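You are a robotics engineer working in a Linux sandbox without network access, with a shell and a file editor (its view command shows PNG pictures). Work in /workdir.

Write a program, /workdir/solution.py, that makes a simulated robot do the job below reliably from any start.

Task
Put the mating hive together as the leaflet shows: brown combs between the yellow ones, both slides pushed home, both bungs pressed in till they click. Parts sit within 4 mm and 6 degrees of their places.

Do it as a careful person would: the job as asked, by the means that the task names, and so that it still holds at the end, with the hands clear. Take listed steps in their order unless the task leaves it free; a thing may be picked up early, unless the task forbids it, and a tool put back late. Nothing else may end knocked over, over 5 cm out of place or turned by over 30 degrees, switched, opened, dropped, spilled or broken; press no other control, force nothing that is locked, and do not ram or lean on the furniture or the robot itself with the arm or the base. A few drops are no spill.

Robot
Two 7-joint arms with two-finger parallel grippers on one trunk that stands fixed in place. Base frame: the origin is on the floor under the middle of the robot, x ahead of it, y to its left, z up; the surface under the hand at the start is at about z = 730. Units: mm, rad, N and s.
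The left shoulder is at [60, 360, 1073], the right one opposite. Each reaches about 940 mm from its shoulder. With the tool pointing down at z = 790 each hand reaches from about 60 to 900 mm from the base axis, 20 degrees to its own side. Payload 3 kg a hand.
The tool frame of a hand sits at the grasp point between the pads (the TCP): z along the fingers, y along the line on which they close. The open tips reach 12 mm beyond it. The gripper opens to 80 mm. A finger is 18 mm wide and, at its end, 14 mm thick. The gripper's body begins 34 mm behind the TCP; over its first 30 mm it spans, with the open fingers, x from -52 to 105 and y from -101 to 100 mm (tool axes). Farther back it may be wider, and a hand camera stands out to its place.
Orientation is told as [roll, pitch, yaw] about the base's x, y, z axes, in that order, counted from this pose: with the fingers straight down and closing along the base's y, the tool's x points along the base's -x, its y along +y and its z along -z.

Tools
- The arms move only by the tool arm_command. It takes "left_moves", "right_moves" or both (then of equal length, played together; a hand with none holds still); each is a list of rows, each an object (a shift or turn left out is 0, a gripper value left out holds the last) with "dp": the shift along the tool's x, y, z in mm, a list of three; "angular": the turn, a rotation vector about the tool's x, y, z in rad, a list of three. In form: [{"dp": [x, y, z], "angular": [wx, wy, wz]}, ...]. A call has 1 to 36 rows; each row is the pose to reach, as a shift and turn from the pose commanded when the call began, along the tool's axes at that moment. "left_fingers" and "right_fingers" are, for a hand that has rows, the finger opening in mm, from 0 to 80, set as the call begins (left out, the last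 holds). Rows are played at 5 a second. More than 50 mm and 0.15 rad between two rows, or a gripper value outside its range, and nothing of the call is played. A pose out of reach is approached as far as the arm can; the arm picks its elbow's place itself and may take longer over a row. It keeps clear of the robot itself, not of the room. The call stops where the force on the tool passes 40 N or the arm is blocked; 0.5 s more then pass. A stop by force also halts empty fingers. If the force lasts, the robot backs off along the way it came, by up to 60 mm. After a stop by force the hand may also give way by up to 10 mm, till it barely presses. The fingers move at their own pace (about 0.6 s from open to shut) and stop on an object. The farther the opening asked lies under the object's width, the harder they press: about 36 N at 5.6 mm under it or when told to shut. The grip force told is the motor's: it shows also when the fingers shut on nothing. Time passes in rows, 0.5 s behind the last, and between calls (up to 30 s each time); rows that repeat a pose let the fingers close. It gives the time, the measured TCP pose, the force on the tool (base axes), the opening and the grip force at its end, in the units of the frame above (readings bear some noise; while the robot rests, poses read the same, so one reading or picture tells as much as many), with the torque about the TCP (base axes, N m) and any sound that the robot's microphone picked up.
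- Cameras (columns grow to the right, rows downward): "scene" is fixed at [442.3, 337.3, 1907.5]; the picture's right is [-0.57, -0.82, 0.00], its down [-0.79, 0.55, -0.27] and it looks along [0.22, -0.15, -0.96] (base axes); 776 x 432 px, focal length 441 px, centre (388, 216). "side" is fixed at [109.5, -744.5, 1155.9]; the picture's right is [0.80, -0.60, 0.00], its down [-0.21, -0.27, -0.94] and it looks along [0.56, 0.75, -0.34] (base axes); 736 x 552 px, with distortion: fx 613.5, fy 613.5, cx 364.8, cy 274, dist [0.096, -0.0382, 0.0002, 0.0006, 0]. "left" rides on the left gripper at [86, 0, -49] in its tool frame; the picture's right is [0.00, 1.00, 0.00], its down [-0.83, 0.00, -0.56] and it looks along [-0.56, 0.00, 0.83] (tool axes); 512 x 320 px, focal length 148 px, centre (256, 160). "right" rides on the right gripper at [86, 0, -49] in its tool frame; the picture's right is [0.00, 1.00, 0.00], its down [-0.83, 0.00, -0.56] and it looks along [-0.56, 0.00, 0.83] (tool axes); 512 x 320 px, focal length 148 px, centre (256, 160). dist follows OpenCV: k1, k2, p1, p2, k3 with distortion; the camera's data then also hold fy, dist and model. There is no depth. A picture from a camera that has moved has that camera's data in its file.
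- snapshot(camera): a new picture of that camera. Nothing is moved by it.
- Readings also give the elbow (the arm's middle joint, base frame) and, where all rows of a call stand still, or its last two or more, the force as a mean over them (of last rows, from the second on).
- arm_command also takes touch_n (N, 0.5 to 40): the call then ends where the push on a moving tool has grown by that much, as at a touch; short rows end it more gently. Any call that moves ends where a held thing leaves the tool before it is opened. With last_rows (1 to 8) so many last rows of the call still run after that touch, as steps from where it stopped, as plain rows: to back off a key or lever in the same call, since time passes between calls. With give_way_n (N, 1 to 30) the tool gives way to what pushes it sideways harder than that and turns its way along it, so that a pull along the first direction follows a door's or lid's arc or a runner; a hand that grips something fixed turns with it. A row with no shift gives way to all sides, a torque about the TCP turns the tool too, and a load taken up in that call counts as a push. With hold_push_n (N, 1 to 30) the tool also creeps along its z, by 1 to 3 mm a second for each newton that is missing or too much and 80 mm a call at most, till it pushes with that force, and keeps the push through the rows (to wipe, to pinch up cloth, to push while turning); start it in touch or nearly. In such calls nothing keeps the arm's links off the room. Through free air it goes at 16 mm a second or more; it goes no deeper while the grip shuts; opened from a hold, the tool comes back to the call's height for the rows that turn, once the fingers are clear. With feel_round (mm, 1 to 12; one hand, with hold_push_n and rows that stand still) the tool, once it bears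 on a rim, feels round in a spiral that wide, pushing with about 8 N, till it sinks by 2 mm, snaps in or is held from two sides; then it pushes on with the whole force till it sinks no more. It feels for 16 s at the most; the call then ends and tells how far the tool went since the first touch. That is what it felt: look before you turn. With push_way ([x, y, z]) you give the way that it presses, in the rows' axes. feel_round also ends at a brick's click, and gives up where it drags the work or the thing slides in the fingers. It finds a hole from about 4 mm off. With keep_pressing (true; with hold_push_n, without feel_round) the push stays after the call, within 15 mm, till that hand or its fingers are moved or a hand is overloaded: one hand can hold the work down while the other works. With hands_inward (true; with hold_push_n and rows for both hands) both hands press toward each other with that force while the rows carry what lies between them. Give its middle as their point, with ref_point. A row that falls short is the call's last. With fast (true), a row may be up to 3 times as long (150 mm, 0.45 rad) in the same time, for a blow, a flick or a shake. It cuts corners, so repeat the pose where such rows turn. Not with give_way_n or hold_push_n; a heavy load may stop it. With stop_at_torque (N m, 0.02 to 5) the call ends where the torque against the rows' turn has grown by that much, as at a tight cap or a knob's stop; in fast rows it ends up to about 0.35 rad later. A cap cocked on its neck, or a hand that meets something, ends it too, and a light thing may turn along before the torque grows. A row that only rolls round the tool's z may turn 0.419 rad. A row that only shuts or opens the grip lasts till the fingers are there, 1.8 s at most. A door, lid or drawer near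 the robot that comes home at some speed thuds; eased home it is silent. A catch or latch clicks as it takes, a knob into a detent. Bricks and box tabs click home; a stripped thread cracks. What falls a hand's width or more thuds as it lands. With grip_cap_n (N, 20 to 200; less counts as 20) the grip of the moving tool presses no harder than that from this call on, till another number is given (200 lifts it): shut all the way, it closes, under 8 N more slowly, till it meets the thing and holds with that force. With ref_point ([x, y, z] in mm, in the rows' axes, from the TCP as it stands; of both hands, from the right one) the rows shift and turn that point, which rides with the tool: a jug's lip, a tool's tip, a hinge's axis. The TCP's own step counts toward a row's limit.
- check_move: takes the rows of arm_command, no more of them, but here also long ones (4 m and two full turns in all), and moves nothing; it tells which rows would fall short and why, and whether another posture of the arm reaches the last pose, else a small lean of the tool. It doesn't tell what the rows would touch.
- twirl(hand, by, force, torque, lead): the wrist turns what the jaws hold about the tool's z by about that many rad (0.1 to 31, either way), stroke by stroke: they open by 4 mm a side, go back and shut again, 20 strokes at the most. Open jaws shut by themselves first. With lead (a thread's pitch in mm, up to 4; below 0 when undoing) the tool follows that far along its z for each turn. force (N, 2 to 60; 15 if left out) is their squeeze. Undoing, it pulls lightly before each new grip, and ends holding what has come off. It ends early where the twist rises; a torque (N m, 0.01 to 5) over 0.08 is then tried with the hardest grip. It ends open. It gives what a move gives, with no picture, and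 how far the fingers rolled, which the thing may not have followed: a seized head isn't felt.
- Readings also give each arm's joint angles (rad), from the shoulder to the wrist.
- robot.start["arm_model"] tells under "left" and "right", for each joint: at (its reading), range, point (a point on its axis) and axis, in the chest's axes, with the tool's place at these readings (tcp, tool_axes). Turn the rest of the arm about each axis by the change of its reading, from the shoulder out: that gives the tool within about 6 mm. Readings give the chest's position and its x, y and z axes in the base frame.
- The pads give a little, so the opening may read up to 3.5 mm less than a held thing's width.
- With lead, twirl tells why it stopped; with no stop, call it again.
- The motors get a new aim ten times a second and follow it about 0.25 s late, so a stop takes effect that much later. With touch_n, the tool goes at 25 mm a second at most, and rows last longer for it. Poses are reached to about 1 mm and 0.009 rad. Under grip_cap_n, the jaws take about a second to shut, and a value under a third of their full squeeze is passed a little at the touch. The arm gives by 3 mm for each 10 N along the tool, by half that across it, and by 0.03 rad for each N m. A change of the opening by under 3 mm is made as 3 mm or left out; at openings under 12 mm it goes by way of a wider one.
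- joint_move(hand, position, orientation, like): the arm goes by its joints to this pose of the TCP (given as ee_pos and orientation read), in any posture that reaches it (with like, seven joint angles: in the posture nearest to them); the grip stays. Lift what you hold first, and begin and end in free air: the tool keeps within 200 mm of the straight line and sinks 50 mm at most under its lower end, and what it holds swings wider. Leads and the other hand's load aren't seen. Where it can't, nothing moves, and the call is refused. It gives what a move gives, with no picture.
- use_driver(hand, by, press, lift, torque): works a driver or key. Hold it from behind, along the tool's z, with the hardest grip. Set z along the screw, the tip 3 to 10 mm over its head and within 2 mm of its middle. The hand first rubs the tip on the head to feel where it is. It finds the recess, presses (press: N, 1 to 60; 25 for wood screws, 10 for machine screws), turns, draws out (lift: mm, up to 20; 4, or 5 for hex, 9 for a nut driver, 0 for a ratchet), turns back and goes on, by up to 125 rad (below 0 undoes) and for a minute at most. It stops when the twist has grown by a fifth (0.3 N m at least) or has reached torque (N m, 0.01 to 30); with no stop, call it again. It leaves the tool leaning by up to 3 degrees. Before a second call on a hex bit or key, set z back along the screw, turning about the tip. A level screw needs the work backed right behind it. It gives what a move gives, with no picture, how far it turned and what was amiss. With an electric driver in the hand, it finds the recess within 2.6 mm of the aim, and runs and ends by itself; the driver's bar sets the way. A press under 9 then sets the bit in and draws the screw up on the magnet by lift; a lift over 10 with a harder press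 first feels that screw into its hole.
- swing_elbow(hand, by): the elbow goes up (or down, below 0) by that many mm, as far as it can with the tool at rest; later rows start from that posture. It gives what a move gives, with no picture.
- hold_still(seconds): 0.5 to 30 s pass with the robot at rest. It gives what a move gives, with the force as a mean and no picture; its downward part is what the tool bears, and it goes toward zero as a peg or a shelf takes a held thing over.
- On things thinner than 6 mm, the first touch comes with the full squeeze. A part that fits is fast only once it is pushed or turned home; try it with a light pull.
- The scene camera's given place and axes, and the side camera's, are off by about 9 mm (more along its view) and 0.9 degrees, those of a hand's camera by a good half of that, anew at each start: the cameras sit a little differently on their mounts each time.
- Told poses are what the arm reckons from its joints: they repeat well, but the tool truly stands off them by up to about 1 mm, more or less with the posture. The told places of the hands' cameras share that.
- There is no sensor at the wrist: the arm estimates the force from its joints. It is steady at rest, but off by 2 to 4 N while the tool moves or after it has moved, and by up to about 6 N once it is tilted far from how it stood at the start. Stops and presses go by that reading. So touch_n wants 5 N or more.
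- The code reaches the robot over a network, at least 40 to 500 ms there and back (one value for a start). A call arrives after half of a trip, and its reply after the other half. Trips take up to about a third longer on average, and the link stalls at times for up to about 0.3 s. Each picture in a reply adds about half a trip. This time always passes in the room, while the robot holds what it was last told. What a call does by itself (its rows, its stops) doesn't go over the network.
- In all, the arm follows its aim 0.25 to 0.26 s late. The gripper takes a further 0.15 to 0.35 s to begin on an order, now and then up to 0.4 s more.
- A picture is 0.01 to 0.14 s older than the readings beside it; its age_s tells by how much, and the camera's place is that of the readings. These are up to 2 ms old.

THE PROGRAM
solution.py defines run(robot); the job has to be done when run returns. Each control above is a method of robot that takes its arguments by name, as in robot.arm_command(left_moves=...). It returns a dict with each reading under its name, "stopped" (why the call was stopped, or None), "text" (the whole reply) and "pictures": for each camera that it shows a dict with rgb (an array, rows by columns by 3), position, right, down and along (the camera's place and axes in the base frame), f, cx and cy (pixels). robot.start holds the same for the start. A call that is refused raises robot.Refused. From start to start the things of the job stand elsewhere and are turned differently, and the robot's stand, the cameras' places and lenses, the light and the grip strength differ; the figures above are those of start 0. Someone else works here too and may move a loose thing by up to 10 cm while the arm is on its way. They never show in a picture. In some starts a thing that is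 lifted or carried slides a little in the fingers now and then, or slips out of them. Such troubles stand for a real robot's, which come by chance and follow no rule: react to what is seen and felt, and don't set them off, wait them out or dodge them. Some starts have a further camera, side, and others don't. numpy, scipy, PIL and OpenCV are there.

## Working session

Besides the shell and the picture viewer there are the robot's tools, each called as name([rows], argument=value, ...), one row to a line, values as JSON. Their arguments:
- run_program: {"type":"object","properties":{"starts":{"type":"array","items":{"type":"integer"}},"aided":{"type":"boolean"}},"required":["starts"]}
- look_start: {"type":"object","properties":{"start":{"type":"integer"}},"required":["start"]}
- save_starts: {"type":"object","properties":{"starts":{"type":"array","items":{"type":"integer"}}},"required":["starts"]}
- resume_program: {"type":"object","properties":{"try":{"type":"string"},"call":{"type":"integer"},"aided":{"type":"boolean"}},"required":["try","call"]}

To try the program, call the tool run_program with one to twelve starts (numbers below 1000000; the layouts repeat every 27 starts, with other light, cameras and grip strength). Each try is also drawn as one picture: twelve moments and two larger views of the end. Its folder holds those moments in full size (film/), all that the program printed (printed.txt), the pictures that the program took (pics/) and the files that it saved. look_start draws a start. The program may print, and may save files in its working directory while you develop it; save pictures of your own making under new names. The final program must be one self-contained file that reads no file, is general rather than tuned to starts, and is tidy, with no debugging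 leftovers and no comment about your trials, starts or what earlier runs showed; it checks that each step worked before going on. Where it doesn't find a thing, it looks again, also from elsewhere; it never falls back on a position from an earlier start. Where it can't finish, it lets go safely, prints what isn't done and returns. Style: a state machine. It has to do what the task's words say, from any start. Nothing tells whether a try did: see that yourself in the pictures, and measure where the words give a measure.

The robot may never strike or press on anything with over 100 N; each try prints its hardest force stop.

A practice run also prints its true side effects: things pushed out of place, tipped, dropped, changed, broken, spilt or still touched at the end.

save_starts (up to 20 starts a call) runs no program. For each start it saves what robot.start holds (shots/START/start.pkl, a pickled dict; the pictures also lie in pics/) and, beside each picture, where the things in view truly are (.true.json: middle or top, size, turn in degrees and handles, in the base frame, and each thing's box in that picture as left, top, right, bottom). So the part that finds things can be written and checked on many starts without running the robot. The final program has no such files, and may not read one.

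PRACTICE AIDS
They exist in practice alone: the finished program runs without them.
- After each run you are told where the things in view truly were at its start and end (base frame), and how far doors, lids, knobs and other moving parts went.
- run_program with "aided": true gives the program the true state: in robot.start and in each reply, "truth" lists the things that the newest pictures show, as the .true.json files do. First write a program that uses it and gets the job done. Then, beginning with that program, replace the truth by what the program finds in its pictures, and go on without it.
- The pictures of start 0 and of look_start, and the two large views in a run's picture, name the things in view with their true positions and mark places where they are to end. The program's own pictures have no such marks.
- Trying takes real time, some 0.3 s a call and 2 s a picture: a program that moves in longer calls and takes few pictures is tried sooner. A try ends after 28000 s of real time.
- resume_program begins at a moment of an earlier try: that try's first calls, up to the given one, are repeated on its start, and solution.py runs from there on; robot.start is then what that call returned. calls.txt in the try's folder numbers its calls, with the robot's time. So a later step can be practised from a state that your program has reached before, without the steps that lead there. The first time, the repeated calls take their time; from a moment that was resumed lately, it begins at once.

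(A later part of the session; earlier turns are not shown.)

```bash
cd /workdir && cat src/c_fit.py src/d_find.py
```

```text
# -------------------------------------------------------------------- seeing

class View:
    """One picture, its camera, and where the hands were when it was taken."""

    def __init__(self, camera, picture, mounts, tools, openings):
        self.camera, self.mounts, self.tools, self.openings = camera, mounts, tools, openings
        self.rgb = cv2.GaussianBlur(np.asarray(picture["rgb"], np.float32), (0, 0), 0.5)
        self.told = frame(picture["position"], np.array([picture[k] for k in ("right", "down", "along")]).T)
        self.f, self.centre = picture["f"], np.array([picture["cx"], picture["cy"]]) - 0.5
        self.size = np.array(self.rgb.shape[1::-1])
        self._paints = None

    @property
    def pose(self):
        return self.told @ self.mounts[self.camera]

    def project(self, points):
        """Pixels of base-frame points, and which of them lie in the picture."""
        local = apply(inverse(self.pose), points)
        pixels = local[..., :2] / np.maximum(local[..., 2:], 1) * self.f + self.centre
        return pixels, (local[..., 2] > 15) & ((pixels > 3) & (pixels < self.size - 4)).all(-1)

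    def rays(self, pixels):
        return unit(np.c_[(pixels - self.centre) / self.f, np.ones(len(pixels))] @ self.pose[:3, :3].T)

    def place(self, thing):
        return self.tools[thing.hand] @ thing.pose if thing.hand else thing.pose

    def cast(self, things, pixels):
        """Range, colour and surface normal that the models predict at these pixels."""
        origin, ways = self.pose[:3, 3], self.rays(pixels)
        reach = (TABLE - origin[2]) / np.minimum(ways[:, 2], -1e-6)
        ground = origin + ways * reach[:, None]
        bench = (abs(ground[:, 0] - 900) < 360) & (abs(ground[:, 1]) < 560)
        colour, normal = np.where(bench, COLOURS.index("table"), COLOURS.index("any")), np.tile(UP, (len(ways), 1))
        reach += 10
        bodies = [(thing.shape, self.place(thing)) for thing in things]
        for hand in HANDS:
            bodies += hand_bodies(self.tools[hand], self.openings[hand], hand != self.camera)
        for shape, pose in bodies:
            t, face = shape.cast(apply(inverse(pose), origin), ways @ pose[:3, :3])
            hit = t < reach
            reach[hit], colour[hit] = t[hit], shape.colours[shape.owner[face[hit]]]
            normal[hit] = shape.planes[face[hit], :3] @ pose[:3, :3].T
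        return reach, colour, normal

    @property
    def paints(self):
        """For each pixel: how likely each paint is, then the log brightness, then whether no hand hides it."""
        if self._paints is None:
            coarse = np.stack(np.meshgrid(*(np.arange(1.5, n, 4) for n in self.size)), -1)
            colour = self.cast([], coarse.reshape(-1, 2))[1].reshape(coarse.shape[:2])
            free = cv2.erode((colour != ROBOT).astype(np.float32), np.ones((3, 3)))
            logs = np.log(self.rgb + 6) @ TO_PAINT.astype(np.float32)
            bench = read(logs, coarse)[(colour == 0) & (free > 0)]
            typical = np.array([4.2, 0.46, -0.47])
            for width in (0.15, 0.08, 0.05, 0.05):
                weight = np.exp(-0.5 * (((bench - typical) / [6 * width, width, 1.5 * width]) ** 2).sum(1))
                typical = (weight @ bench + typical) / (weight.sum() + 1)
            logs -= typical
            odds = np.stack([np.exp(-0.5 * (((logs - np.float32(mean)) / np.float32(spread)) ** 2).sum(2))
                             for mean, spread in PAINTS.values()], 2)
            rivals = odds[..., :COLOURS.index("brown")].sum(2, keepdims=True) + 0.01
            free = cv2.resize(free, tuple(self.size), interpolation=cv2.INTER_NEAREST)
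            self._paints = [np.ascontiguousarray(layer) for layer in
                            np.dstack([np.minimum(odds / rivals, 1), logs[..., 0], free]).transpose(2, 0, 1)]
        return self._paints


def read(image, pixels):
    """Interpolated values of an image at pixels (an array of rows by columns by 2)."""
    return cv2.remap(image, pixels.astype(np.float32), None, cv2.INTER_LINEAR, borderMode=cv2.BORDER_REPLICATE)


def hue_weighted(contrast):
    """Shade changes brightness but hardly the hue, so the hue counts for more."""
    grey = contrast.mean(-1, keepdims=True)
    return grey + 2.5 * (contrast - grey)


class Edges:
    """The model edges of one thing that a view should show, and the picture's edges next to each."""

    def __init__(self, view, thing, things, span):
        self.view, self.thing = view, thing
        shape, pose, eye = thing.shape, view.place(thing), view.pose[:3, 3]
        points = apply(pose, shape.edge_points)
        pixels, inside = view.project(points)
        along = view.project(apply(pose, shape.edge_points + 0.1 * shape.edge_ways))[0] - pixels
        facing = np.einsum("nkj,nj->nk", shape.edge_sides, apply(inverse(pose), eye) - shape.edge_points) > 0
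        sharp = (shape.edge_sides[:, 0] * shape.edge_sides[:, 1]).sum(1) < 0.85
        pitch = np.linalg.norm(along, axis=1) * 10 * shape.spacing
        index = np.flatnonzero(inside & facing.any(1) & (sharp | ~facing.all(1)) & (shape.edge_lots * 3 < pitch))
        across = unit(along[index]) @ np.array([[0, 1], [-1, 0]])
        pixels = pixels[index]
        reach, colour, normal = view.cast(things, np.vstack([pixels - 0.8 * across, pixels + 0.8 * across, pixels]))
        reach, colour, normal = reach.reshape(3, -1), colour.reshape(3, -1), normal.reshape(3, -1, 3)
        depth = np.linalg.norm(points[index] - eye, axis=1)
        differ = (colour[0] != colour[1]) | ((normal[0] * normal[1]).sum(1) < 0.85)
        keep = (reach[2] > depth - 1.0) & (reach[:2].max(0) > depth - 8) & differ & (colour != ROBOT).all(0)
        self.index, self.across, self.pixels = index[keep], across[keep], pixels[keep]
        self.points, self.colours = shape.edge_points[self.index], colour[:2, keep]
        self.trust = np.where(self.colours[0] != self.colours[1], 1.0, 0.5)
        if len(self.index):
            self._search(span)

    def _search(self, span):
        steps = np.arange(-span - 1.5, span + 1.6, 0.5)
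        line = self.pixels[:, None] + steps[:, None] * self.across[:, None]
        along = (self.across @ np.array([[0, -1], [1, 0]]))[:, None]
        profile = sum(read(self.view.rgb, line + k * along) for k in (-1, 0, 1)) / 3
        rise = profile[:, 4:] + profile[:, 3:-1] - profile[:, 1:-3] - profile[:, :-4]
        contrast = hue_weighted(rise / (2 * profile.mean(1, keepdims=True) + 30))
        strength = np.linalg.norm(contrast, axis=2)
        expected = hue_weighted(TINTS[self.colours[1]] - TINTS[self.colours[0]])
        known = np.nan_to_num(np.linalg.norm(expected, axis=1)) > 0.2
        agree = np.einsum("nsc,nc->ns", unit(contrast), unit(np.nan_to_num(expected)))
        merit = strength / (strength + 0.15) * np.where(known[:, None], np.clip(0.55 + agree, 0.08, 1), 0.8)
        before, here, after = strength[:, :-2], strength[:, 1:-1], strength[:, 2:]
        merit = np.where((here > before) & (here >= after) & (here > 0.04), merit[:, 1:-1], 0)
        place = steps[3:-3] + 0.25 * np.clip((before - after) / np.minimum(before - 2 * here + after, -1e-9), -1, 1)
        best = np.argsort(-merit, axis=1)[:, :5]
        self.merits, self.offsets = np.take_along_axis(merit, best, 1), np.take_along_axis(place, best, 1)

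    def pull(self, blur):
        """How far each model edge should move across itself (px), how sure that is, and its slopes."""
        view, thing = self.view, self.thing
        to_camera = inverse(view.pose) @ view.place(thing)
        local = apply(to_camera, self.points)
        pixels = local[:, :2] / local[:, 2:] * view.f + view.centre
        misses = self.offsets - ((pixels - self.pixels) * self.across).sum(1, keepdims=True)
        odds = self.merits ** 2 * np.exp(-0.5 * (misses / blur) ** 2)
        total = odds.sum(1)
        miss = (odds * misses).sum(1) / (total + 1e-12)
        slope = np.c_[self.across, -(self.across * local[:, :2]).sum(1) / local[:, 2]] * view.f / local[:, 2:]
        own = slope @ to_camera[:3, :3]
        by_pose = np.c_[own, np.cross(self.points - thing.shape.middle, own)]
        return miss, self.trust * total / (total + 0.12), by_pose, -np.c_[slope, np.cross(local, slope)]


def stiffness(pose, shift_spread, turn_spread):
    """A prior on a pose, in its own axes, from spreads (mm, degrees) along and about the outer axes."""
    axes = np.kron(np.eye(2), pose[:3, :3])
    spread = np.r_[np.broadcast_to(shift_spread, 3), np.radians(np.broadcast_to(turn_spread, 3))]
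    return axes.T @ np.diag(spread ** -2.0) @ axes


def fit(priors, views, things, spans=(6, 3, 2), cameras=()):
    """Moves the things in priors (thing: stiffness), and the named cameras' mounts, onto the pictures' edges."""
    loose = list(priors)
    centres = [shift(*thing.shape.middle) for thing in loose]
    anchors = [inverse(thing.pose @ centre) for thing, centre in zip(loose, centres)]
    slot = {key: slice(6 * k, 6 * k + 6) for k, key in enumerate(loose + list(cameras))}
    mounts = views[0].mounts
    for span in spans:
        groups = [Edges(view, thing, things, span) for view in views for thing in loose]
        groups = [group for group in groups if len(group.index)]
        for blur in np.geomspace(span / 2, max(span / 5, 0.6), 6):
            A, b = np.zeros((6 * len(slot), 6 * len(slot))), np.zeros(6 * len(slot))
            for thing, anchor, centre in zip(loose, anchors, centres):
                A[slot[thing], slot[thing]] = priors[thing]
                b[slot[thing]] = -priors[thing] @ untwist(anchor @ thing.pose @ centre)
            for camera in cameras:
                A[slot[camera], slot[camera]] = stiffness(np.eye(4), 5, 0.6)
                b[slot[camera]] = -A[slot[camera], slot[camera]] @ untwist(mounts[camera])
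            for group in groups:
                miss, weight, slopes, by_camera = group.pull(blur)
                where = np.r_[slot[group.thing]]
                if group.view.camera in cameras:
                    slopes, where = np.c_[slopes, by_camera], np.r_[where, slot[group.view.camera]]
                weighted = slopes.T * weight / (2 * blur) ** 2
                A[np.ix_(where, where)] += weighted @ slopes
                b[where] += weighted @ miss
            step = np.linalg.solve(A, b)
            for thing, centre in zip(loose, centres):
                thing.pose = thing.pose @ centre @ twist(step[slot[thing]]) @ inverse(centre)
            for camera in cameras:
                mounts[camera] = mounts[camera] @ twist(step[slot[camera]])
    for thing in loose:
        grade(thing, [group for group in groups if group.thing is thing])


def grade(thing, groups):
    """Notes how many of a thing's edges should show, what share of them does, and that share for the worst direction."""
    expected, met = np.zeros((2, 3, 3))
    for group in groups:
        _, weight, slopes, _ = group.pull(0.8)
        ways = unit(slopes[:, :3])
        expected += ways.T * group.trust @ ways
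        met += ways.T * weight @ ways
    thing.seen = np.trace(expected)
    thing.match = np.trace(met) / max(thing.seen, 8)
    thing.weakest = np.linalg.eigvals(np.linalg.solve(expected + 6 * np.eye(3), met + 3 * np.eye(3))).real.min()


# ------------------------------------------------------------------- finding

CELL = 4.0
MAP_X, MAP_Y = np.arange(440, 1240, CELL), np.arange(-800, 800, CELL)
TELLING = [COLOURS.index(name) for name in ("blue", "red", "green", "white", "wood", "brown")]
MAIN_PAINT = {"body": "blue", "roof": "red", "gate": "red", "grid": "green", "floor": "white", "feeder": "white",
              "leaflet": "white", "crown": "wood", "foundation": "wood", "comb": "brown"}
HALF_TURN = turn("z", 180)
GATE_RESTS = (90.0, -69.0)


def resting(kind, attitude, height=0.0):
    """The pose of a part in that attitude, its middle over the origin and its lowest corner at that height."""
    shape = SHAPES[kind]
    pose = attitude @ shift(*-shape.middle)
    return shift(z=height - apply(pose, shape.corners)[:, 2].min()) @ pose


def about(point, rotation):
    return shift(*point) @ rotation @ shift(*-np.asarray(point, float))


def loose(thing):
    """The prior for a thing that may have shifted on what it stands on."""
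    if thing.rests:
        return stiffness(thing.pose, (10, 10, 0.05), (0.03, 0.03, 5))
    if thing.host:
        return stiffness(thing.pose, (2, 2, 1), 1.5)
    return stiffness(thing.pose, (8, 8, 4), 8)


def paint_match(thing, views, things):
    """The share of a thing's visible faces that show their paint, each paint counting alike."""
    shape, tally = thing.shape, np.zeros((len(COLOURS), 2))
    for view in views:
        pose, eye = view.place(thing), view.pose[:3, 3]
        points, normals = apply(pose, shape.skin), shape.skin_normals @ pose[:3, :3].T
        pixels, inside = view.project(points)
        inside &= (normals * unit(eye - points)).sum(1) > 0.25
        inside &= np.isin(shape.skin_colours, TELLING) & (
            (shape.skin_colours != COLOURS.index("wood")) | (normals[:, 2] > 0.5))
        index = np.flatnonzero(inside)
        index = index[view.cast(things, pixels[index])[0] > np.linalg.norm(points[index] - eye, axis=1) - 1]
        for colour in np.unique(shape.skin_colours[index]):
            mine = pixels[index[shape.skin_colours[index] == colour]]
            tally[colour] += read(view.paints[colour], mine[None]).sum(), len(mine)
    weight = np.minimum(tally[:, 1], 10)
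    return float((weight @ (tally[:, 0] / np.maximum(tally[:, 1], 1)) + 0.5) / (weight.sum() + 1))


def credit(thing):
    """How well the pictures bear a fitted thing out."""
    return (thing.match + thing.weakest) * thing.paint ** 0.5 * thing.seen ** 0.15 * (1 + 0.1 * thing.rests) if thing else 0


def nearest_views(views, thing, count):
    """The views that show the thing from nearest."""
    def remoteness(view):
        middle = apply(view.place(thing), thing.shape.middle)
        return np.linalg.norm(view.pose[:3, 3] - middle) / view.f + 10 * (not view.project(middle)[1])

    return sorted(views, key=remoteness)[:count]


class Finder:
    """Searches the bench for things, leaving out what the things already known account for."""

    def __init__(self, views, known=()):
        self.views, self.known, self.layers = views, [], {}
        self.open = [view.paints[-1].copy() for view in views]
        for thing in known:
            self.account_for(thing)

    def account_for(self, thing):
        self.known.append(thing)
        self.layers = {}
        for view, mask in zip(self.views, self.open):
            for corners in thing.shape.solids:
                points = apply(view.place(thing), corners)
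                if apply(inverse(view.pose), points)[:, 2].min() > 5:
                    outline = cv2.convexHull(np.clip(view.project(points)[0], -9999, 9999).round().astype(np.int32))
                    cv2.fillConvexPoly(mask, outline, 0)
                    cv2.polylines(mask, [outline], True, 0, 3)

    def _sample(self, channel, height, cell=CELL, fill=1):
        """One channel of every view on a level plane, with gaps up to fill px closed, and how much each view counts."""
        axes = [np.arange(axis[0], axis[-1] + CELL, cell) for axis in (MAP_X, MAP_Y)]
        grid = np.stack(np.meshgrid(*axes, [TABLE + height], indexing="ij"), -1)[:, :, 0]
        for view, mask in zip(self.views, self.open):
            pixels, inside = view.project(grid)
            way = view.pose[:3, 3] - grid
            steepness = way[..., 2] ** 2 / np.einsum("ijk,ijk->ij", way, way)
            image = cv2.morphologyEx(view.paints[channel], cv2.MORPH_CLOSE, np.ones((fill, fill)))
            yield read(image, pixels), read(mask, pixels) * inside * steepness ** 2

    def _layer(self, colour, height, fill):
        step = 8 if fill == 1 else 16
        key = colour, step * round(height / step), CELL, fill
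        if key not in self.layers:
            samples = list(self._sample(*key))
            layer = sum(value * weight for value, weight in samples) / (sum(weight for _, weight in samples) + 0.02)
            self.layers[key] = np.pad(layer.astype(np.float32), 70)
        return self.layers[key]

    @staticmethod
    def _template(shape, rest, colour):
        """Points that should show the paint (weight over zero), and points round them that shouldn't."""
        def topmost(points):
            ways = unit(points - [0, 0, 1e4])
            reach, face = shape.cast(apply(inverse(rest), [0, 0, 1e4]), ways @ rest[:3, :3])
            return 1e4 + reach * ways[:, 2], np.where(np.isfinite(reach), shape.colours[shape.owner[face]], -1)

        points = apply(rest, shape.skin)
        on_top = (shape.skin_normals @ rest[2, :3] > 0.3) & (topmost(points)[0] < points[:, 2] + 1)
        groups = [(points[on_top & (shape.skin_colours == colour)], 1.0)]
        if COLOURS[colour] != "wood":
            groups.append((points[shape.skin_colours == colour], 1.0))
        template = []
        for inner, weight in groups:
            outer = np.vstack([inner + step for step in ((11, 0, 0), (-11, 0, 0), (0, 11, 0), (0, -11, 0))])
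            outer = outer[(topmost(outer)[1] != colour) | (topmost(outer)[0] < outer[:, 2] - 50)]
            for group, sign in ((inner, 1), (outer, -0.8)):
                group = group[np.random.default_rng(0).permutation(len(group))[:60]]
                template += [(*point, sign / len(group) / len(groups)) for point in group]
        return np.array(template)

    def guesses(self, kind, rest, near=None, count=2):
        """The poses, with their scores, at which the thing's main paint shows best."""
        colour = COLOURS.index(MAIN_PAINT[kind])
        template = self._template(SHAPES[kind], rest, colour)
        layers = [self._layer(colour, z, 21 if kind == "leaflet" else 1) for z in template[:, 2]]
        radius = np.hypot(template[:, 0], template[:, 1]).max()
        yaws = np.linspace(-180, 180, 4 * int(np.clip(radius / 6, 6, 24)), endpoint=False)
        scores = np.zeros((len(yaws), len(MAP_X), len(MAP_Y)), np.float32)
        for score, yaw in zip(scores, yaws):
            cells = np.round(apply(turn("z", yaw), template[:, :3])[:, :2] / CELL).astype(int) + 70
            for (i, j), layer, weight in zip(cells, layers, template[:, 3].astype(np.float32)):
                score += weight * layer[i:i + len(MAP_X), j:j + len(MAP_Y)]
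        if near is not None:
            scores[:, np.hypot(MAP_X[:, None] - near[0], MAP_Y - near[1]) > near[2]] = -1
        found = []
        for _ in range(count):
            k, i, j = np.unravel_index(scores.argmax(), scores.shape)
            found.append((float(scores[k, i, j]), on_table(MAP_X[i], MAP_Y[j], yaws[k]) @ rest))
            scores[abs(wrap(yaws - yaws[k])) < 40, max(i - 6, 0):i + 7, max(j - 6, 0):j + 7] = -1
        return found

    def discs(self, height, count=6):
        """Where a bung's head at that height shows best: a disc that is brighter than its rim all round."""
        total, weights = 0, 0
        ways = [(np.cos(a), np.sin(a)) for a in np.arange(12) * np.pi / 6]
        corks = self._sample(COLOURS.index("cork"), height, 2.0)
        for (bright, weight), (cork, _) in zip(self._sample(len(PAINTS), height, 2.0), corks):
            bright = cv2.GaussianBlur(bright, (0, 0), 0.8)
            rim = sum(np.tanh((np.roll(bright, (round(6.5 * c), round(6.5 * s)), (0, 1))
                               - np.roll(bright, (round(10.5 * c), round(10.5 * s)), (0, 1))) / 0.08) for c, s in ways)
            weight = cv2.erode(weight, np.ones((17, 17)))
            total, weights = total + weight * rim / 12 * np.minimum(3 * cv2.blur(cork, (9, 9)), 1), weights + weight
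        score = total / (weights + 0.3)
        found = []
        for _ in range(count):
            i, j = np.unravel_index(score.argmax(), score.shape)
            found.append((float(score[i, j]), on_table(MAP_X[0] + 2 * i, MAP_Y[0] + 2 * j, 0)))
            score[max(i - 12, 0):i + 13, max(j - 12, 0):j + 13] = -1
        return found

    def best(self, candidates, spans=(6, 3)):
        """The candidate that holds best once it is fitted, or None if none holds."""
        for thing in candidates:
            views = nearest_views(self.views, thing, 5)
            fit({thing: loose(thing)}, views, self.known + [thing], spans)
            thing.paint = paint_match(thing, views, self.known + [thing])
        return max((thing for thing in candidates if thing.match > 0.3 and thing.paint + thing.weakest > 0.65),
                   default=None, key=credit)

    def candidates(self, kind, attitude=np.eye(4), height=0.0, near=None, count=2):
        """Things of that kind and attitude, at the places where their paint shows best."""
        guesses = self.guesses(kind, resting(kind, attitude, height), near, count)
        return [Thing(kind, pose, rests=height == 0) for score, pose in guesses if score > max(0.6 * guesses[0][0], 0.08)]

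    def find(self, kind, near=None):
        """One thing of that kind that isn't known yet, or None."""
        if kind == "bung":
            spots = [pose for score, pose in self.discs(22.7) if score > 0.5]
            return self.best([Thing(kind, pose, rests=True) for pose in spots
                              if near is None or np.hypot(*(pose[:2, 3] - near[:2])) < near[2]][:3], spans=(3, 2))
        if kind in ("rack", "block"):
            guest, slots = ("foundation", RACK_SLOTS) if kind == "rack" else ("grid", BLOCK_SLOTS)
            guests = self.candidates(guest, height=slots[0][2, 3], near=near, count=2)
            return self.best([Thing(kind, guest.pose @ inverse(slot), rests=True) for guest in guests for slot in slots],
                             spans=(8, 5, 3))
        if kind == "gate":
            found = [thing for angle in GATE_RESTS for thing in self.candidates(kind, turn("y", angle), near=near)]
            found += [thing for angle in (-45, 45) for thing in self.candidates(kind, turn("y", angle), 0.5, near, 1)]
            found = [Thing(kind, about(thing.middle, turn("z", angle)) @ thing.pose, thing.rests)
                     for thing in found for angle in (0, 90, 180, 270)]
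            return self.best(found + self.slotted(kind), spans=(5, 3, 2))
        if kind == "grid":
            return self.best(self.slotted(kind))
        found = self.candidates(kind, near=near, count=3 if kind in ("leaflet", "feeder") else 2)
        if kind == "body":
            found += [Thing(kind, thing.pose @ HALF_TURN, rests=True) for thing in found]
        return self.best(found, spans=(12, 6, 3) if kind == "leaflet" else (6, 4, 2))

    def slotted(self, kind):
        """Candidates for a thin part that stands in the slotted block."""
        return [Thing(kind, block.pose @ slot @ flip, host=block) for block in self.known if block.kind == "block"
                for slot in BLOCK_SLOTS for flip in (np.eye(4), HALF_TURN)[:1 + (kind == "gate")]]

    def frames(self, rack):
        """The five frames in the rack: the two palest are the yellow ones."""
        frames = [Thing("foundation", rack.pose @ slot, host=rack) for slot in RACK_SLOTS]
        frames.sort(key=lambda one: paint_match(one, nearest_views(self.views, one, 4), self.known + [one]))
        return [Thing("comb", one.pose, host=rack) for one in frames[:3]] + frames[3:]


def identify(views):
    """All the things that these views of the whole bench show; they also calibrate the hand cameras."""
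    large = ("roof", "body", "floor", "crown")
    for kinds in (large, large + ("rack", "block", "grid", "gate", "leaflet", "feeder", "bung", "bung")):
        finder = Finder(views)
        for kind in kinds:
            thing = finder.find(kind)
            if thing:
                for found in (finder.frames(thing) if kind == "rack" else []) + [thing]:
                    finder.account_for(found)
        standing = [thing for thing in finder.known if thing.kind in large + ("feeder", "rack", "block")]
        fit({thing: loose(thing) for thing in standing}, views, finder.known, (6, 4, 2) if kinds is large else (3, 2), HANDS)
    return finder.known
```

```bash
cd /workdir && cat src/e_arm.py src/g_bench.py src/z_run.py
```

```text
# ---------------------------------------------------------------- the arms

SIDE = {"left": 1, "right": -1}
OTHER = {"left": "right", "right": "left"}
UPPER_ARM, FOREARM, WRIST_OFFSET, HAND_LENGTH = 326.6, 392.8, 88.0, 207.0
FULL_STRETCH = 713.0
TWIST_RANGE = (-195.0, 105.0)
EASY_JOINTS = [0.0, -0.2, 0.0, 2.2, 0.0, 1.1, 0.0]


class Trouble(Exception):
    """A step didn't go as planned."""


def tool_pose(x, y, z, yaw=0.0, tilt=0.0):
    """Fingers down, turned by yaw, and tilted away from the hand camera's side."""
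    return shift(x, y, z) @ turn("z", yaw) @ turn("y", -tilt) @ TOOL_DOWN


class Posture:
    """How an arm with its elbow up reaches a tool pose."""

    def __init__(self, hand, tool):
        self.hand, self.tool = hand, tool
        self.shoulder = np.array([60.0, 360.0 * SIDE[hand], 1073.0])
        z = tool[:3, 2]
        flange = tool[:3, 3] - HAND_LENGTH * z
        forearm = (flange - self.shoulder) * [1, 1, 0]
        for _ in range(5):
            link = forearm - (forearm @ z) * z
            self.link = link / (np.sqrt(link @ link) + 1e-9)
            self.wrist = flange - WRIST_OFFSET * self.link
            line = self.wrist - self.shoulder
            self.stretch, level = np.sqrt(line @ line), np.hypot(line[0], line[1])
            cosine = (FOREARM ** 2 + self.stretch ** 2 - UPPER_ARM ** 2) / (2 * FOREARM * self.stretch)
            slope = np.arctan2(line[2], level) - np.arccos(min(cosine, 1))
            outward = line * [1, 1, 0] / level
            forearm = outward * np.cos(slope - 0.212) + UP * np.sin(slope - 0.212)
        self.elbow = self.wrist - FOREARM * (outward * np.cos(slope) + UP * np.sin(slope))
        self.bend = np.degrees(np.arccos(np.clip(forearm @ z, -1, 1)))
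        lift = outward * -np.sin(slope - 0.212) + UP * np.cos(slope - 0.212)
        self.roll = np.degrees(np.arccos(np.clip(-unit(z - (z @ forearm) * forearm) @ lift, -1, 1)))
        turned = np.degrees(np.arctan2(-self.link @ tool[:3, 1], -self.link @ tool[:3, 0])) * SIDE[hand]
        self.twist = (turned + 225) % 360 - 225

    @property
    def feasible(self):
        return (330 < self.stretch < FULL_STRETCH and 8 < self.bend < 160 and self.roll < 95
                and TWIST_RANGE[0] < self.twist < TWIST_RANGE[1])

    @property
    def strain(self):
        """Zero for an easy posture, about one next to a limit."""
        excess = [(self.stretch - 680) / 30, (35 - self.bend) / 25, (self.roll - 45) / 40,
                  (self.twist - 80) / 30, (-170 - self.twist) / 30]
        return float((np.maximum(excess, 0) ** 2).sum())

    def balls(self):
        """Centres and radii of balls that cover the wrist and the forearm."""
        flange = self.wrist + WRIST_OFFSET * self.link
        centres = [flange + self.tool[:3, 2] * k for k in (-30, 30, 85)] + list(np.linspace(self.wrist, self.elbow, 6))
        return np.array(centres), np.array([58, 58, 56, 85, 80, 72, 72, 72, 80])

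    def twisted(self, twist):
        return self.tool @ turn("z", (self.twist - twist) * SIDE[self.hand])


def within_reach(hand, tool):
    """The pose, drawn in toward the shoulder if it is too far out."""
    for _ in range(2):
        posture = Posture(hand, tool)
        excess = max(posture.stretch - FULL_STRETCH + 2, 0)
        tool = shift(*(unit((posture.shoulder - posture.wrist) * [1, 1, 0]) * excess)) @ tool
    return tool


def sweep(hand, start, end, step=20.0):
    """Poses from start to end on a straight line, turning the way round that the wrist allows."""
    twists = Posture(hand, start).twist, Posture(hand, end).twist
    axis = np.cross(start[:3, 2], end[:3, 2])
    tip = unit(axis) * np.arctan2(np.linalg.norm(axis), start[:3, 2] @ end[:3, 2])
    count = int(max(apart(start, end)[0] / step, abs(twists[1] - twists[0]) * 4 / step,
                    np.degrees(np.linalg.norm(tip)) * 4 / step)) + 1
    poses = []
    for share in np.arange(1, count) / count:
        tool = twist(np.r_[0, 0, 0, tip * share]) @ start
        tool[:3, 3] = start[:3, 3] + (end[:3, 3] - start[:3, 3]) * share
        poses.append(Posture(hand, within_reach(hand, tool)).twisted(twists[0] + (twists[1] - twists[0]) * share))
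    return poses + [end]


def paced(start, poses, pace, spin):
    """Rows along a path of poses: at most pace mm and spin degrees each, eased at both ends."""
    path = [start] + list(poses)
    marks = np.cumsum([0] + [max(d / pace, a / spin, 1e-6) for d, a in map(apart, path, path[1:])])
    count = int(np.ceil(marks[-1] + min(marks[-1], 2.0)))
    speeds = np.minimum(np.minimum(np.arange(1, count + 1), np.arange(count, 0, -1)) / 3, 1)
    rows = []
    for mark in np.cumsum(speeds) / speeds.sum() * marks[-1]:
        k = min(max(np.searchsorted(marks, mark), 1), len(marks) - 1)
        rows.append(between(path[k - 1], path[k], (mark - marks[k - 1]) / (marks[k] - marks[k - 1])))
    return rows


class Arms:
    """The robot's controls in terms of poses in the base frame."""

    def __init__(self, robot):
        self.robot, self.reply = robot, robot.start
        self.mounts = {camera: np.eye(4) for camera in HANDS + ("scene",)}
        self.aims = {hand: self.tool(hand) for hand in HANDS}
        self.clicks = 0

    def tool(self, hand):
        axes = Rotation.from_euler("xyz", self.reply[hand + "_orientation"]).as_matrix()
        return frame(self.reply[hand + "_ee_pos"], axes) @ TOOL_DOWN

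    def opening(self, hand):
        return self.reply[hand + "_opening"]

    def wound_up(self, hand):
        """Whether the shoulder's joints have crept far round against each other."""
        return max(abs(self.reply[hand + "_joint angles"][k]) for k in (0, 2)) > 1.3

    def unwind(self, hand):
        try:
            self.reply = self.robot.joint_move(hand=hand, position=list(self.reply[hand + "_ee_pos"]), like=EASY_JOINTS,
                                               orientation=list(self.reply[hand + "_orientation"]))
        except self.robot.Refused:
            return
        self.aims[hand] = self.tool(hand)

    def play(self, hand, rows, fingers=None, **options):
        """Plays rows of poses; gives the reason if the arm stopped on the way."""
        for first in range(0, len(rows), 36):
            batch = rows[first:first + 36]
            steps = [untwist(inverse(self.aims[hand]) @ row) for row in batch]
            order = {hand + "_moves": [{"dp": s[:3].tolist(), "angular": s[3:].tolist()} for s in steps]}
            if fingers is not None:
                order[hand + "_fingers"] = float(fingers)
            self.reply = self.robot.arm_command(**order, **options)
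            self.clicks += any(line.startswith("heard") and ("snap" in line or "click" in line)
                               for line in self.reply["text"].splitlines())
            miss = max(apart(self.tool(hand), batch[-1]))
            stopped = self.reply["stopped"] or ("out of reach" if "out of reach" in self.reply["text"] and miss > 6 else None)
            # Rows count from the commanded pose, round which the joints' friction scatters the measured one.
            self.aims[hand] = between(batch[-1], self.tool(hand), 1.0 if stopped or miss > 3 else 0.3)
            if stopped:
                return stopped
        return None

    def move(self, hand, *poses, pace=35.0, spin=6.0, **options):
        rows = paced(self.aims[hand], poses, pace, spin)
        return self.play(hand, rows + rows[-1:], **options)

    def travel(self, hand, *poses, **options):
        """A move through what should be free air."""
        stopped = self.move(hand, *poses, **options)
        if stopped:
            raise Trouble(f"the {hand} arm stopped: {stopped}")

    def fingers(self, hand, opening):
        """Sets the fingers, once more if a stop halted them; gives the opening reached."""
        for _ in range(3):
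            if not self.play(hand, [self.aims[hand]] * 4, fingers=opening):
                break
        return self.opening(hand)

    def snapshot(self, camera):
        picture = self.robot.snapshot(camera=camera)["pictures"][camera]
        return View(camera, picture, self.mounts, {hand: self.tool(hand) for hand in HANDS},
                    {hand: self.opening(hand) for hand in HANDS})


# ----------------------------------------------------------------- the bench

# How a part may have slid or swung between the pads, in the tool's frame.
SLIPS = ([shift(x, 0, z) for x, z in ((-4, 0), (4, 0), (-9, 0), (9, 0), (0, 5), (0, 10))]
         + [shift(z=z) @ turn("y", angle) for angle in (-16, -7, 7, 16) for z in (0, 5)])


class Lost(Exception):
    """A thing isn't where it was thought to be."""

    def __init__(self, thing):
        super().__init__(f"the {thing.kind} isn't where it was")
        self.thing = thing


def jolts(pose):
    """Shifts by which a thing at that pose may have been knocked aside."""
    ways = [apply(turn("z", yaw_of(pose) + angle), [1, 0, 0]) for angle in (0, 90, 180, 270)]
    return [shift(*way * distance) for way in ways for distance in (8, 16)]


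def in_fingers(thing):
    """The prior for a held thing: it can slide and turn only in the plane of the pads."""
    return stiffness(thing.pose, (3, 0.8, 3), (1, 3, 0.8))


def untouched(thing):
    """The prior for a thing that has hardly moved, so that a poor view can't undo a good one."""
    return stiffness(thing.pose, (0.4, 0.4, 0.05), (0.03, 0.03, 0.2))


def gripped(pose, grip):
    """The pose in the tool's frame that a thing at that pose takes when the jaws shut on it."""
    slack = untwist(pose @ grip.pose) * [1, 0, 1, 0, 1, 0]
    return twist(slack) @ inverse(grip.pose)


class Bench:
    """What is known of the things on the bench."""

    def __init__(self):
        self.things = []

    def all(self, kind):
        return [thing for thing in self.things if thing.kind == kind]

    @property
    def standing(self):
        return [thing for thing in self.things if not thing.hand]

    @property
    def held(self):
        return next((thing for thing in self.things if thing.hand and not thing.host), None)

    def relocate(self, thing, pose):
        """Puts a thing at that pose; what it carries goes along."""
        moved = pose @ inverse(thing.pose)
        for member in family(thing, self.things):
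            member.pose = moved @ member.pose

    def hand_over(self, thing, pose, hand=None, host=None):
        """Notes that a thing, with what it carries, is now at that pose in a hand, or on a host or the bench."""
        self.relocate(thing, pose)
        thing.host, thing.rests = host, False
        for member in family(thing, self.things):
            member.hand = hand

    def _fit(self, thing, views, spans, starts, prior, favour=0.0):
        """Takes the best of the fits from these starting poses; the first one is favoured by that much."""
        results = []
        for start in starts:
            self.relocate(thing, start)
            fit({thing: prior(thing)}, views, self.things, spans)
            results.append((thing.match + thing.weakest + favour * (not results), thing.match, thing.weakest, thing.pose))
            thing.pose = start
        _, thing.match, thing.weakest, pose = max(results, key=lambda result: result[0])
        self.relocate(thing, pose)

    def measure(self, thing, views, spans=(6, 3, 2), guesses=(), favour=0.0):
        """Corrects the pose of a standing thing from these views; raises Lost if they don't show it."""
        before = thing.pose
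        if thing.rests and lean_of(before) < 5:
            before = on_table(*before[:2, 3], yaw_of(before))
        self._fit(thing, views, spans, [before, *guesses], loose, favour)
        if thing.weakest < 0.5 and not thing.host:
            self._fit(thing, views, spans, [thing.pose] + [nudge @ thing.pose for nudge in jolts(thing.pose)], loose)
        if thing.weakest < (0.27 if thing.host else 0.39) - 0.07 * thing.false_alarms or thing.match < 0.25 < thing.seen / 40:
            self.relocate(thing, before)
            raise Lost(thing)
        if thing.rests and apart(before, thing.pose)[0] < 3:
            self._fit(thing, views, (2,), [before], untouched)

    def measure_held(self, thing, views):
        """Corrects the pose of a thing between the fingers."""
        before = thing.pose
        self._fit(thing, views, (5, 3, 2), [before], in_fingers)
        if thing.match < 0.6 or thing.weakest < 0.42:
            first, score = thing.pose, thing.match + thing.weakest
            self._fit(thing, views, (4, 2), [slip @ before for slip in SLIPS], in_fingers)
            if thing.match + thing.weakest < score + 0.1:
                thing.pose = first

    def locate(self, thing, views, spans=(6, 3, 2), place=None):
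        """Measures a thing after what it stands on, trying it also all along the last of its way into that place."""
        if thing.host:
            self.locate(thing.host, views, spans)
        guesses = [place.at(place.outward * out) for out in (0, 5, 10, 15)] if place else []
        if place and thing.kind in FRAMES:  # One that is in line with its notches has dropped into them.
            thing.pose, guesses[0] = guesses[0], thing.pose
        if thing.kind == "gate" and not (thing.host or thing.rests):  # From afar, its tab may have been overlooked.
            guesses = [thing.pose @ about([0, 0, 37], turn(axis, 180)) for axis in "xyz"]
        # A small part's height shows poorly from above, so it takes a clearly better fit to overrule the expected one.
        favour = 0.25 * bool(place and thing.kind not in ("floor", "crown"))
        self.measure(thing, views, (3, 2) if thing.host else spans, guesses, favour)

    def find_again(self, thing, views, radius, likely=()):
        """Searches these views for a lost thing: in the likely places, and within that radius of where it was."""
        finder = Finder(views, without(self.standing, *family(thing, self.things)))
        likely = [Thing(thing.kind, thing.pose, thing.rests, thing.host)] + [
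            Thing(thing.kind, place.at(), not place.host and lean_of(place.pose) < 1, place.host) for place in likely]
        found = finder.best(likely, (5, 3, 2))
        if not (found and found.weakest > 0.5):
            found = max(found, finder.find(thing.kind, np.r_[thing.middle[:2], radius]), key=credit)
        if not found or found.weakest < 0.4:
            return False
        flips = FLIPS if thing.kind in ("rack", "block", "crown") else FLIPS[:1]
        pose = min((found.pose @ flip for flip in flips), key=lambda pose: apart(pose, thing.pose)[1])
        thing.false_alarms = thing.false_alarms + 1 if np.linalg.norm(found.middle - thing.middle) < 4 else 0
        self.relocate(thing, pose)
        thing.rests, thing.host, thing.match, thing.weakest = found.rests, found.host, found.match, found.weakest
        return True


def run(robot):
    Job(robot).run()
```

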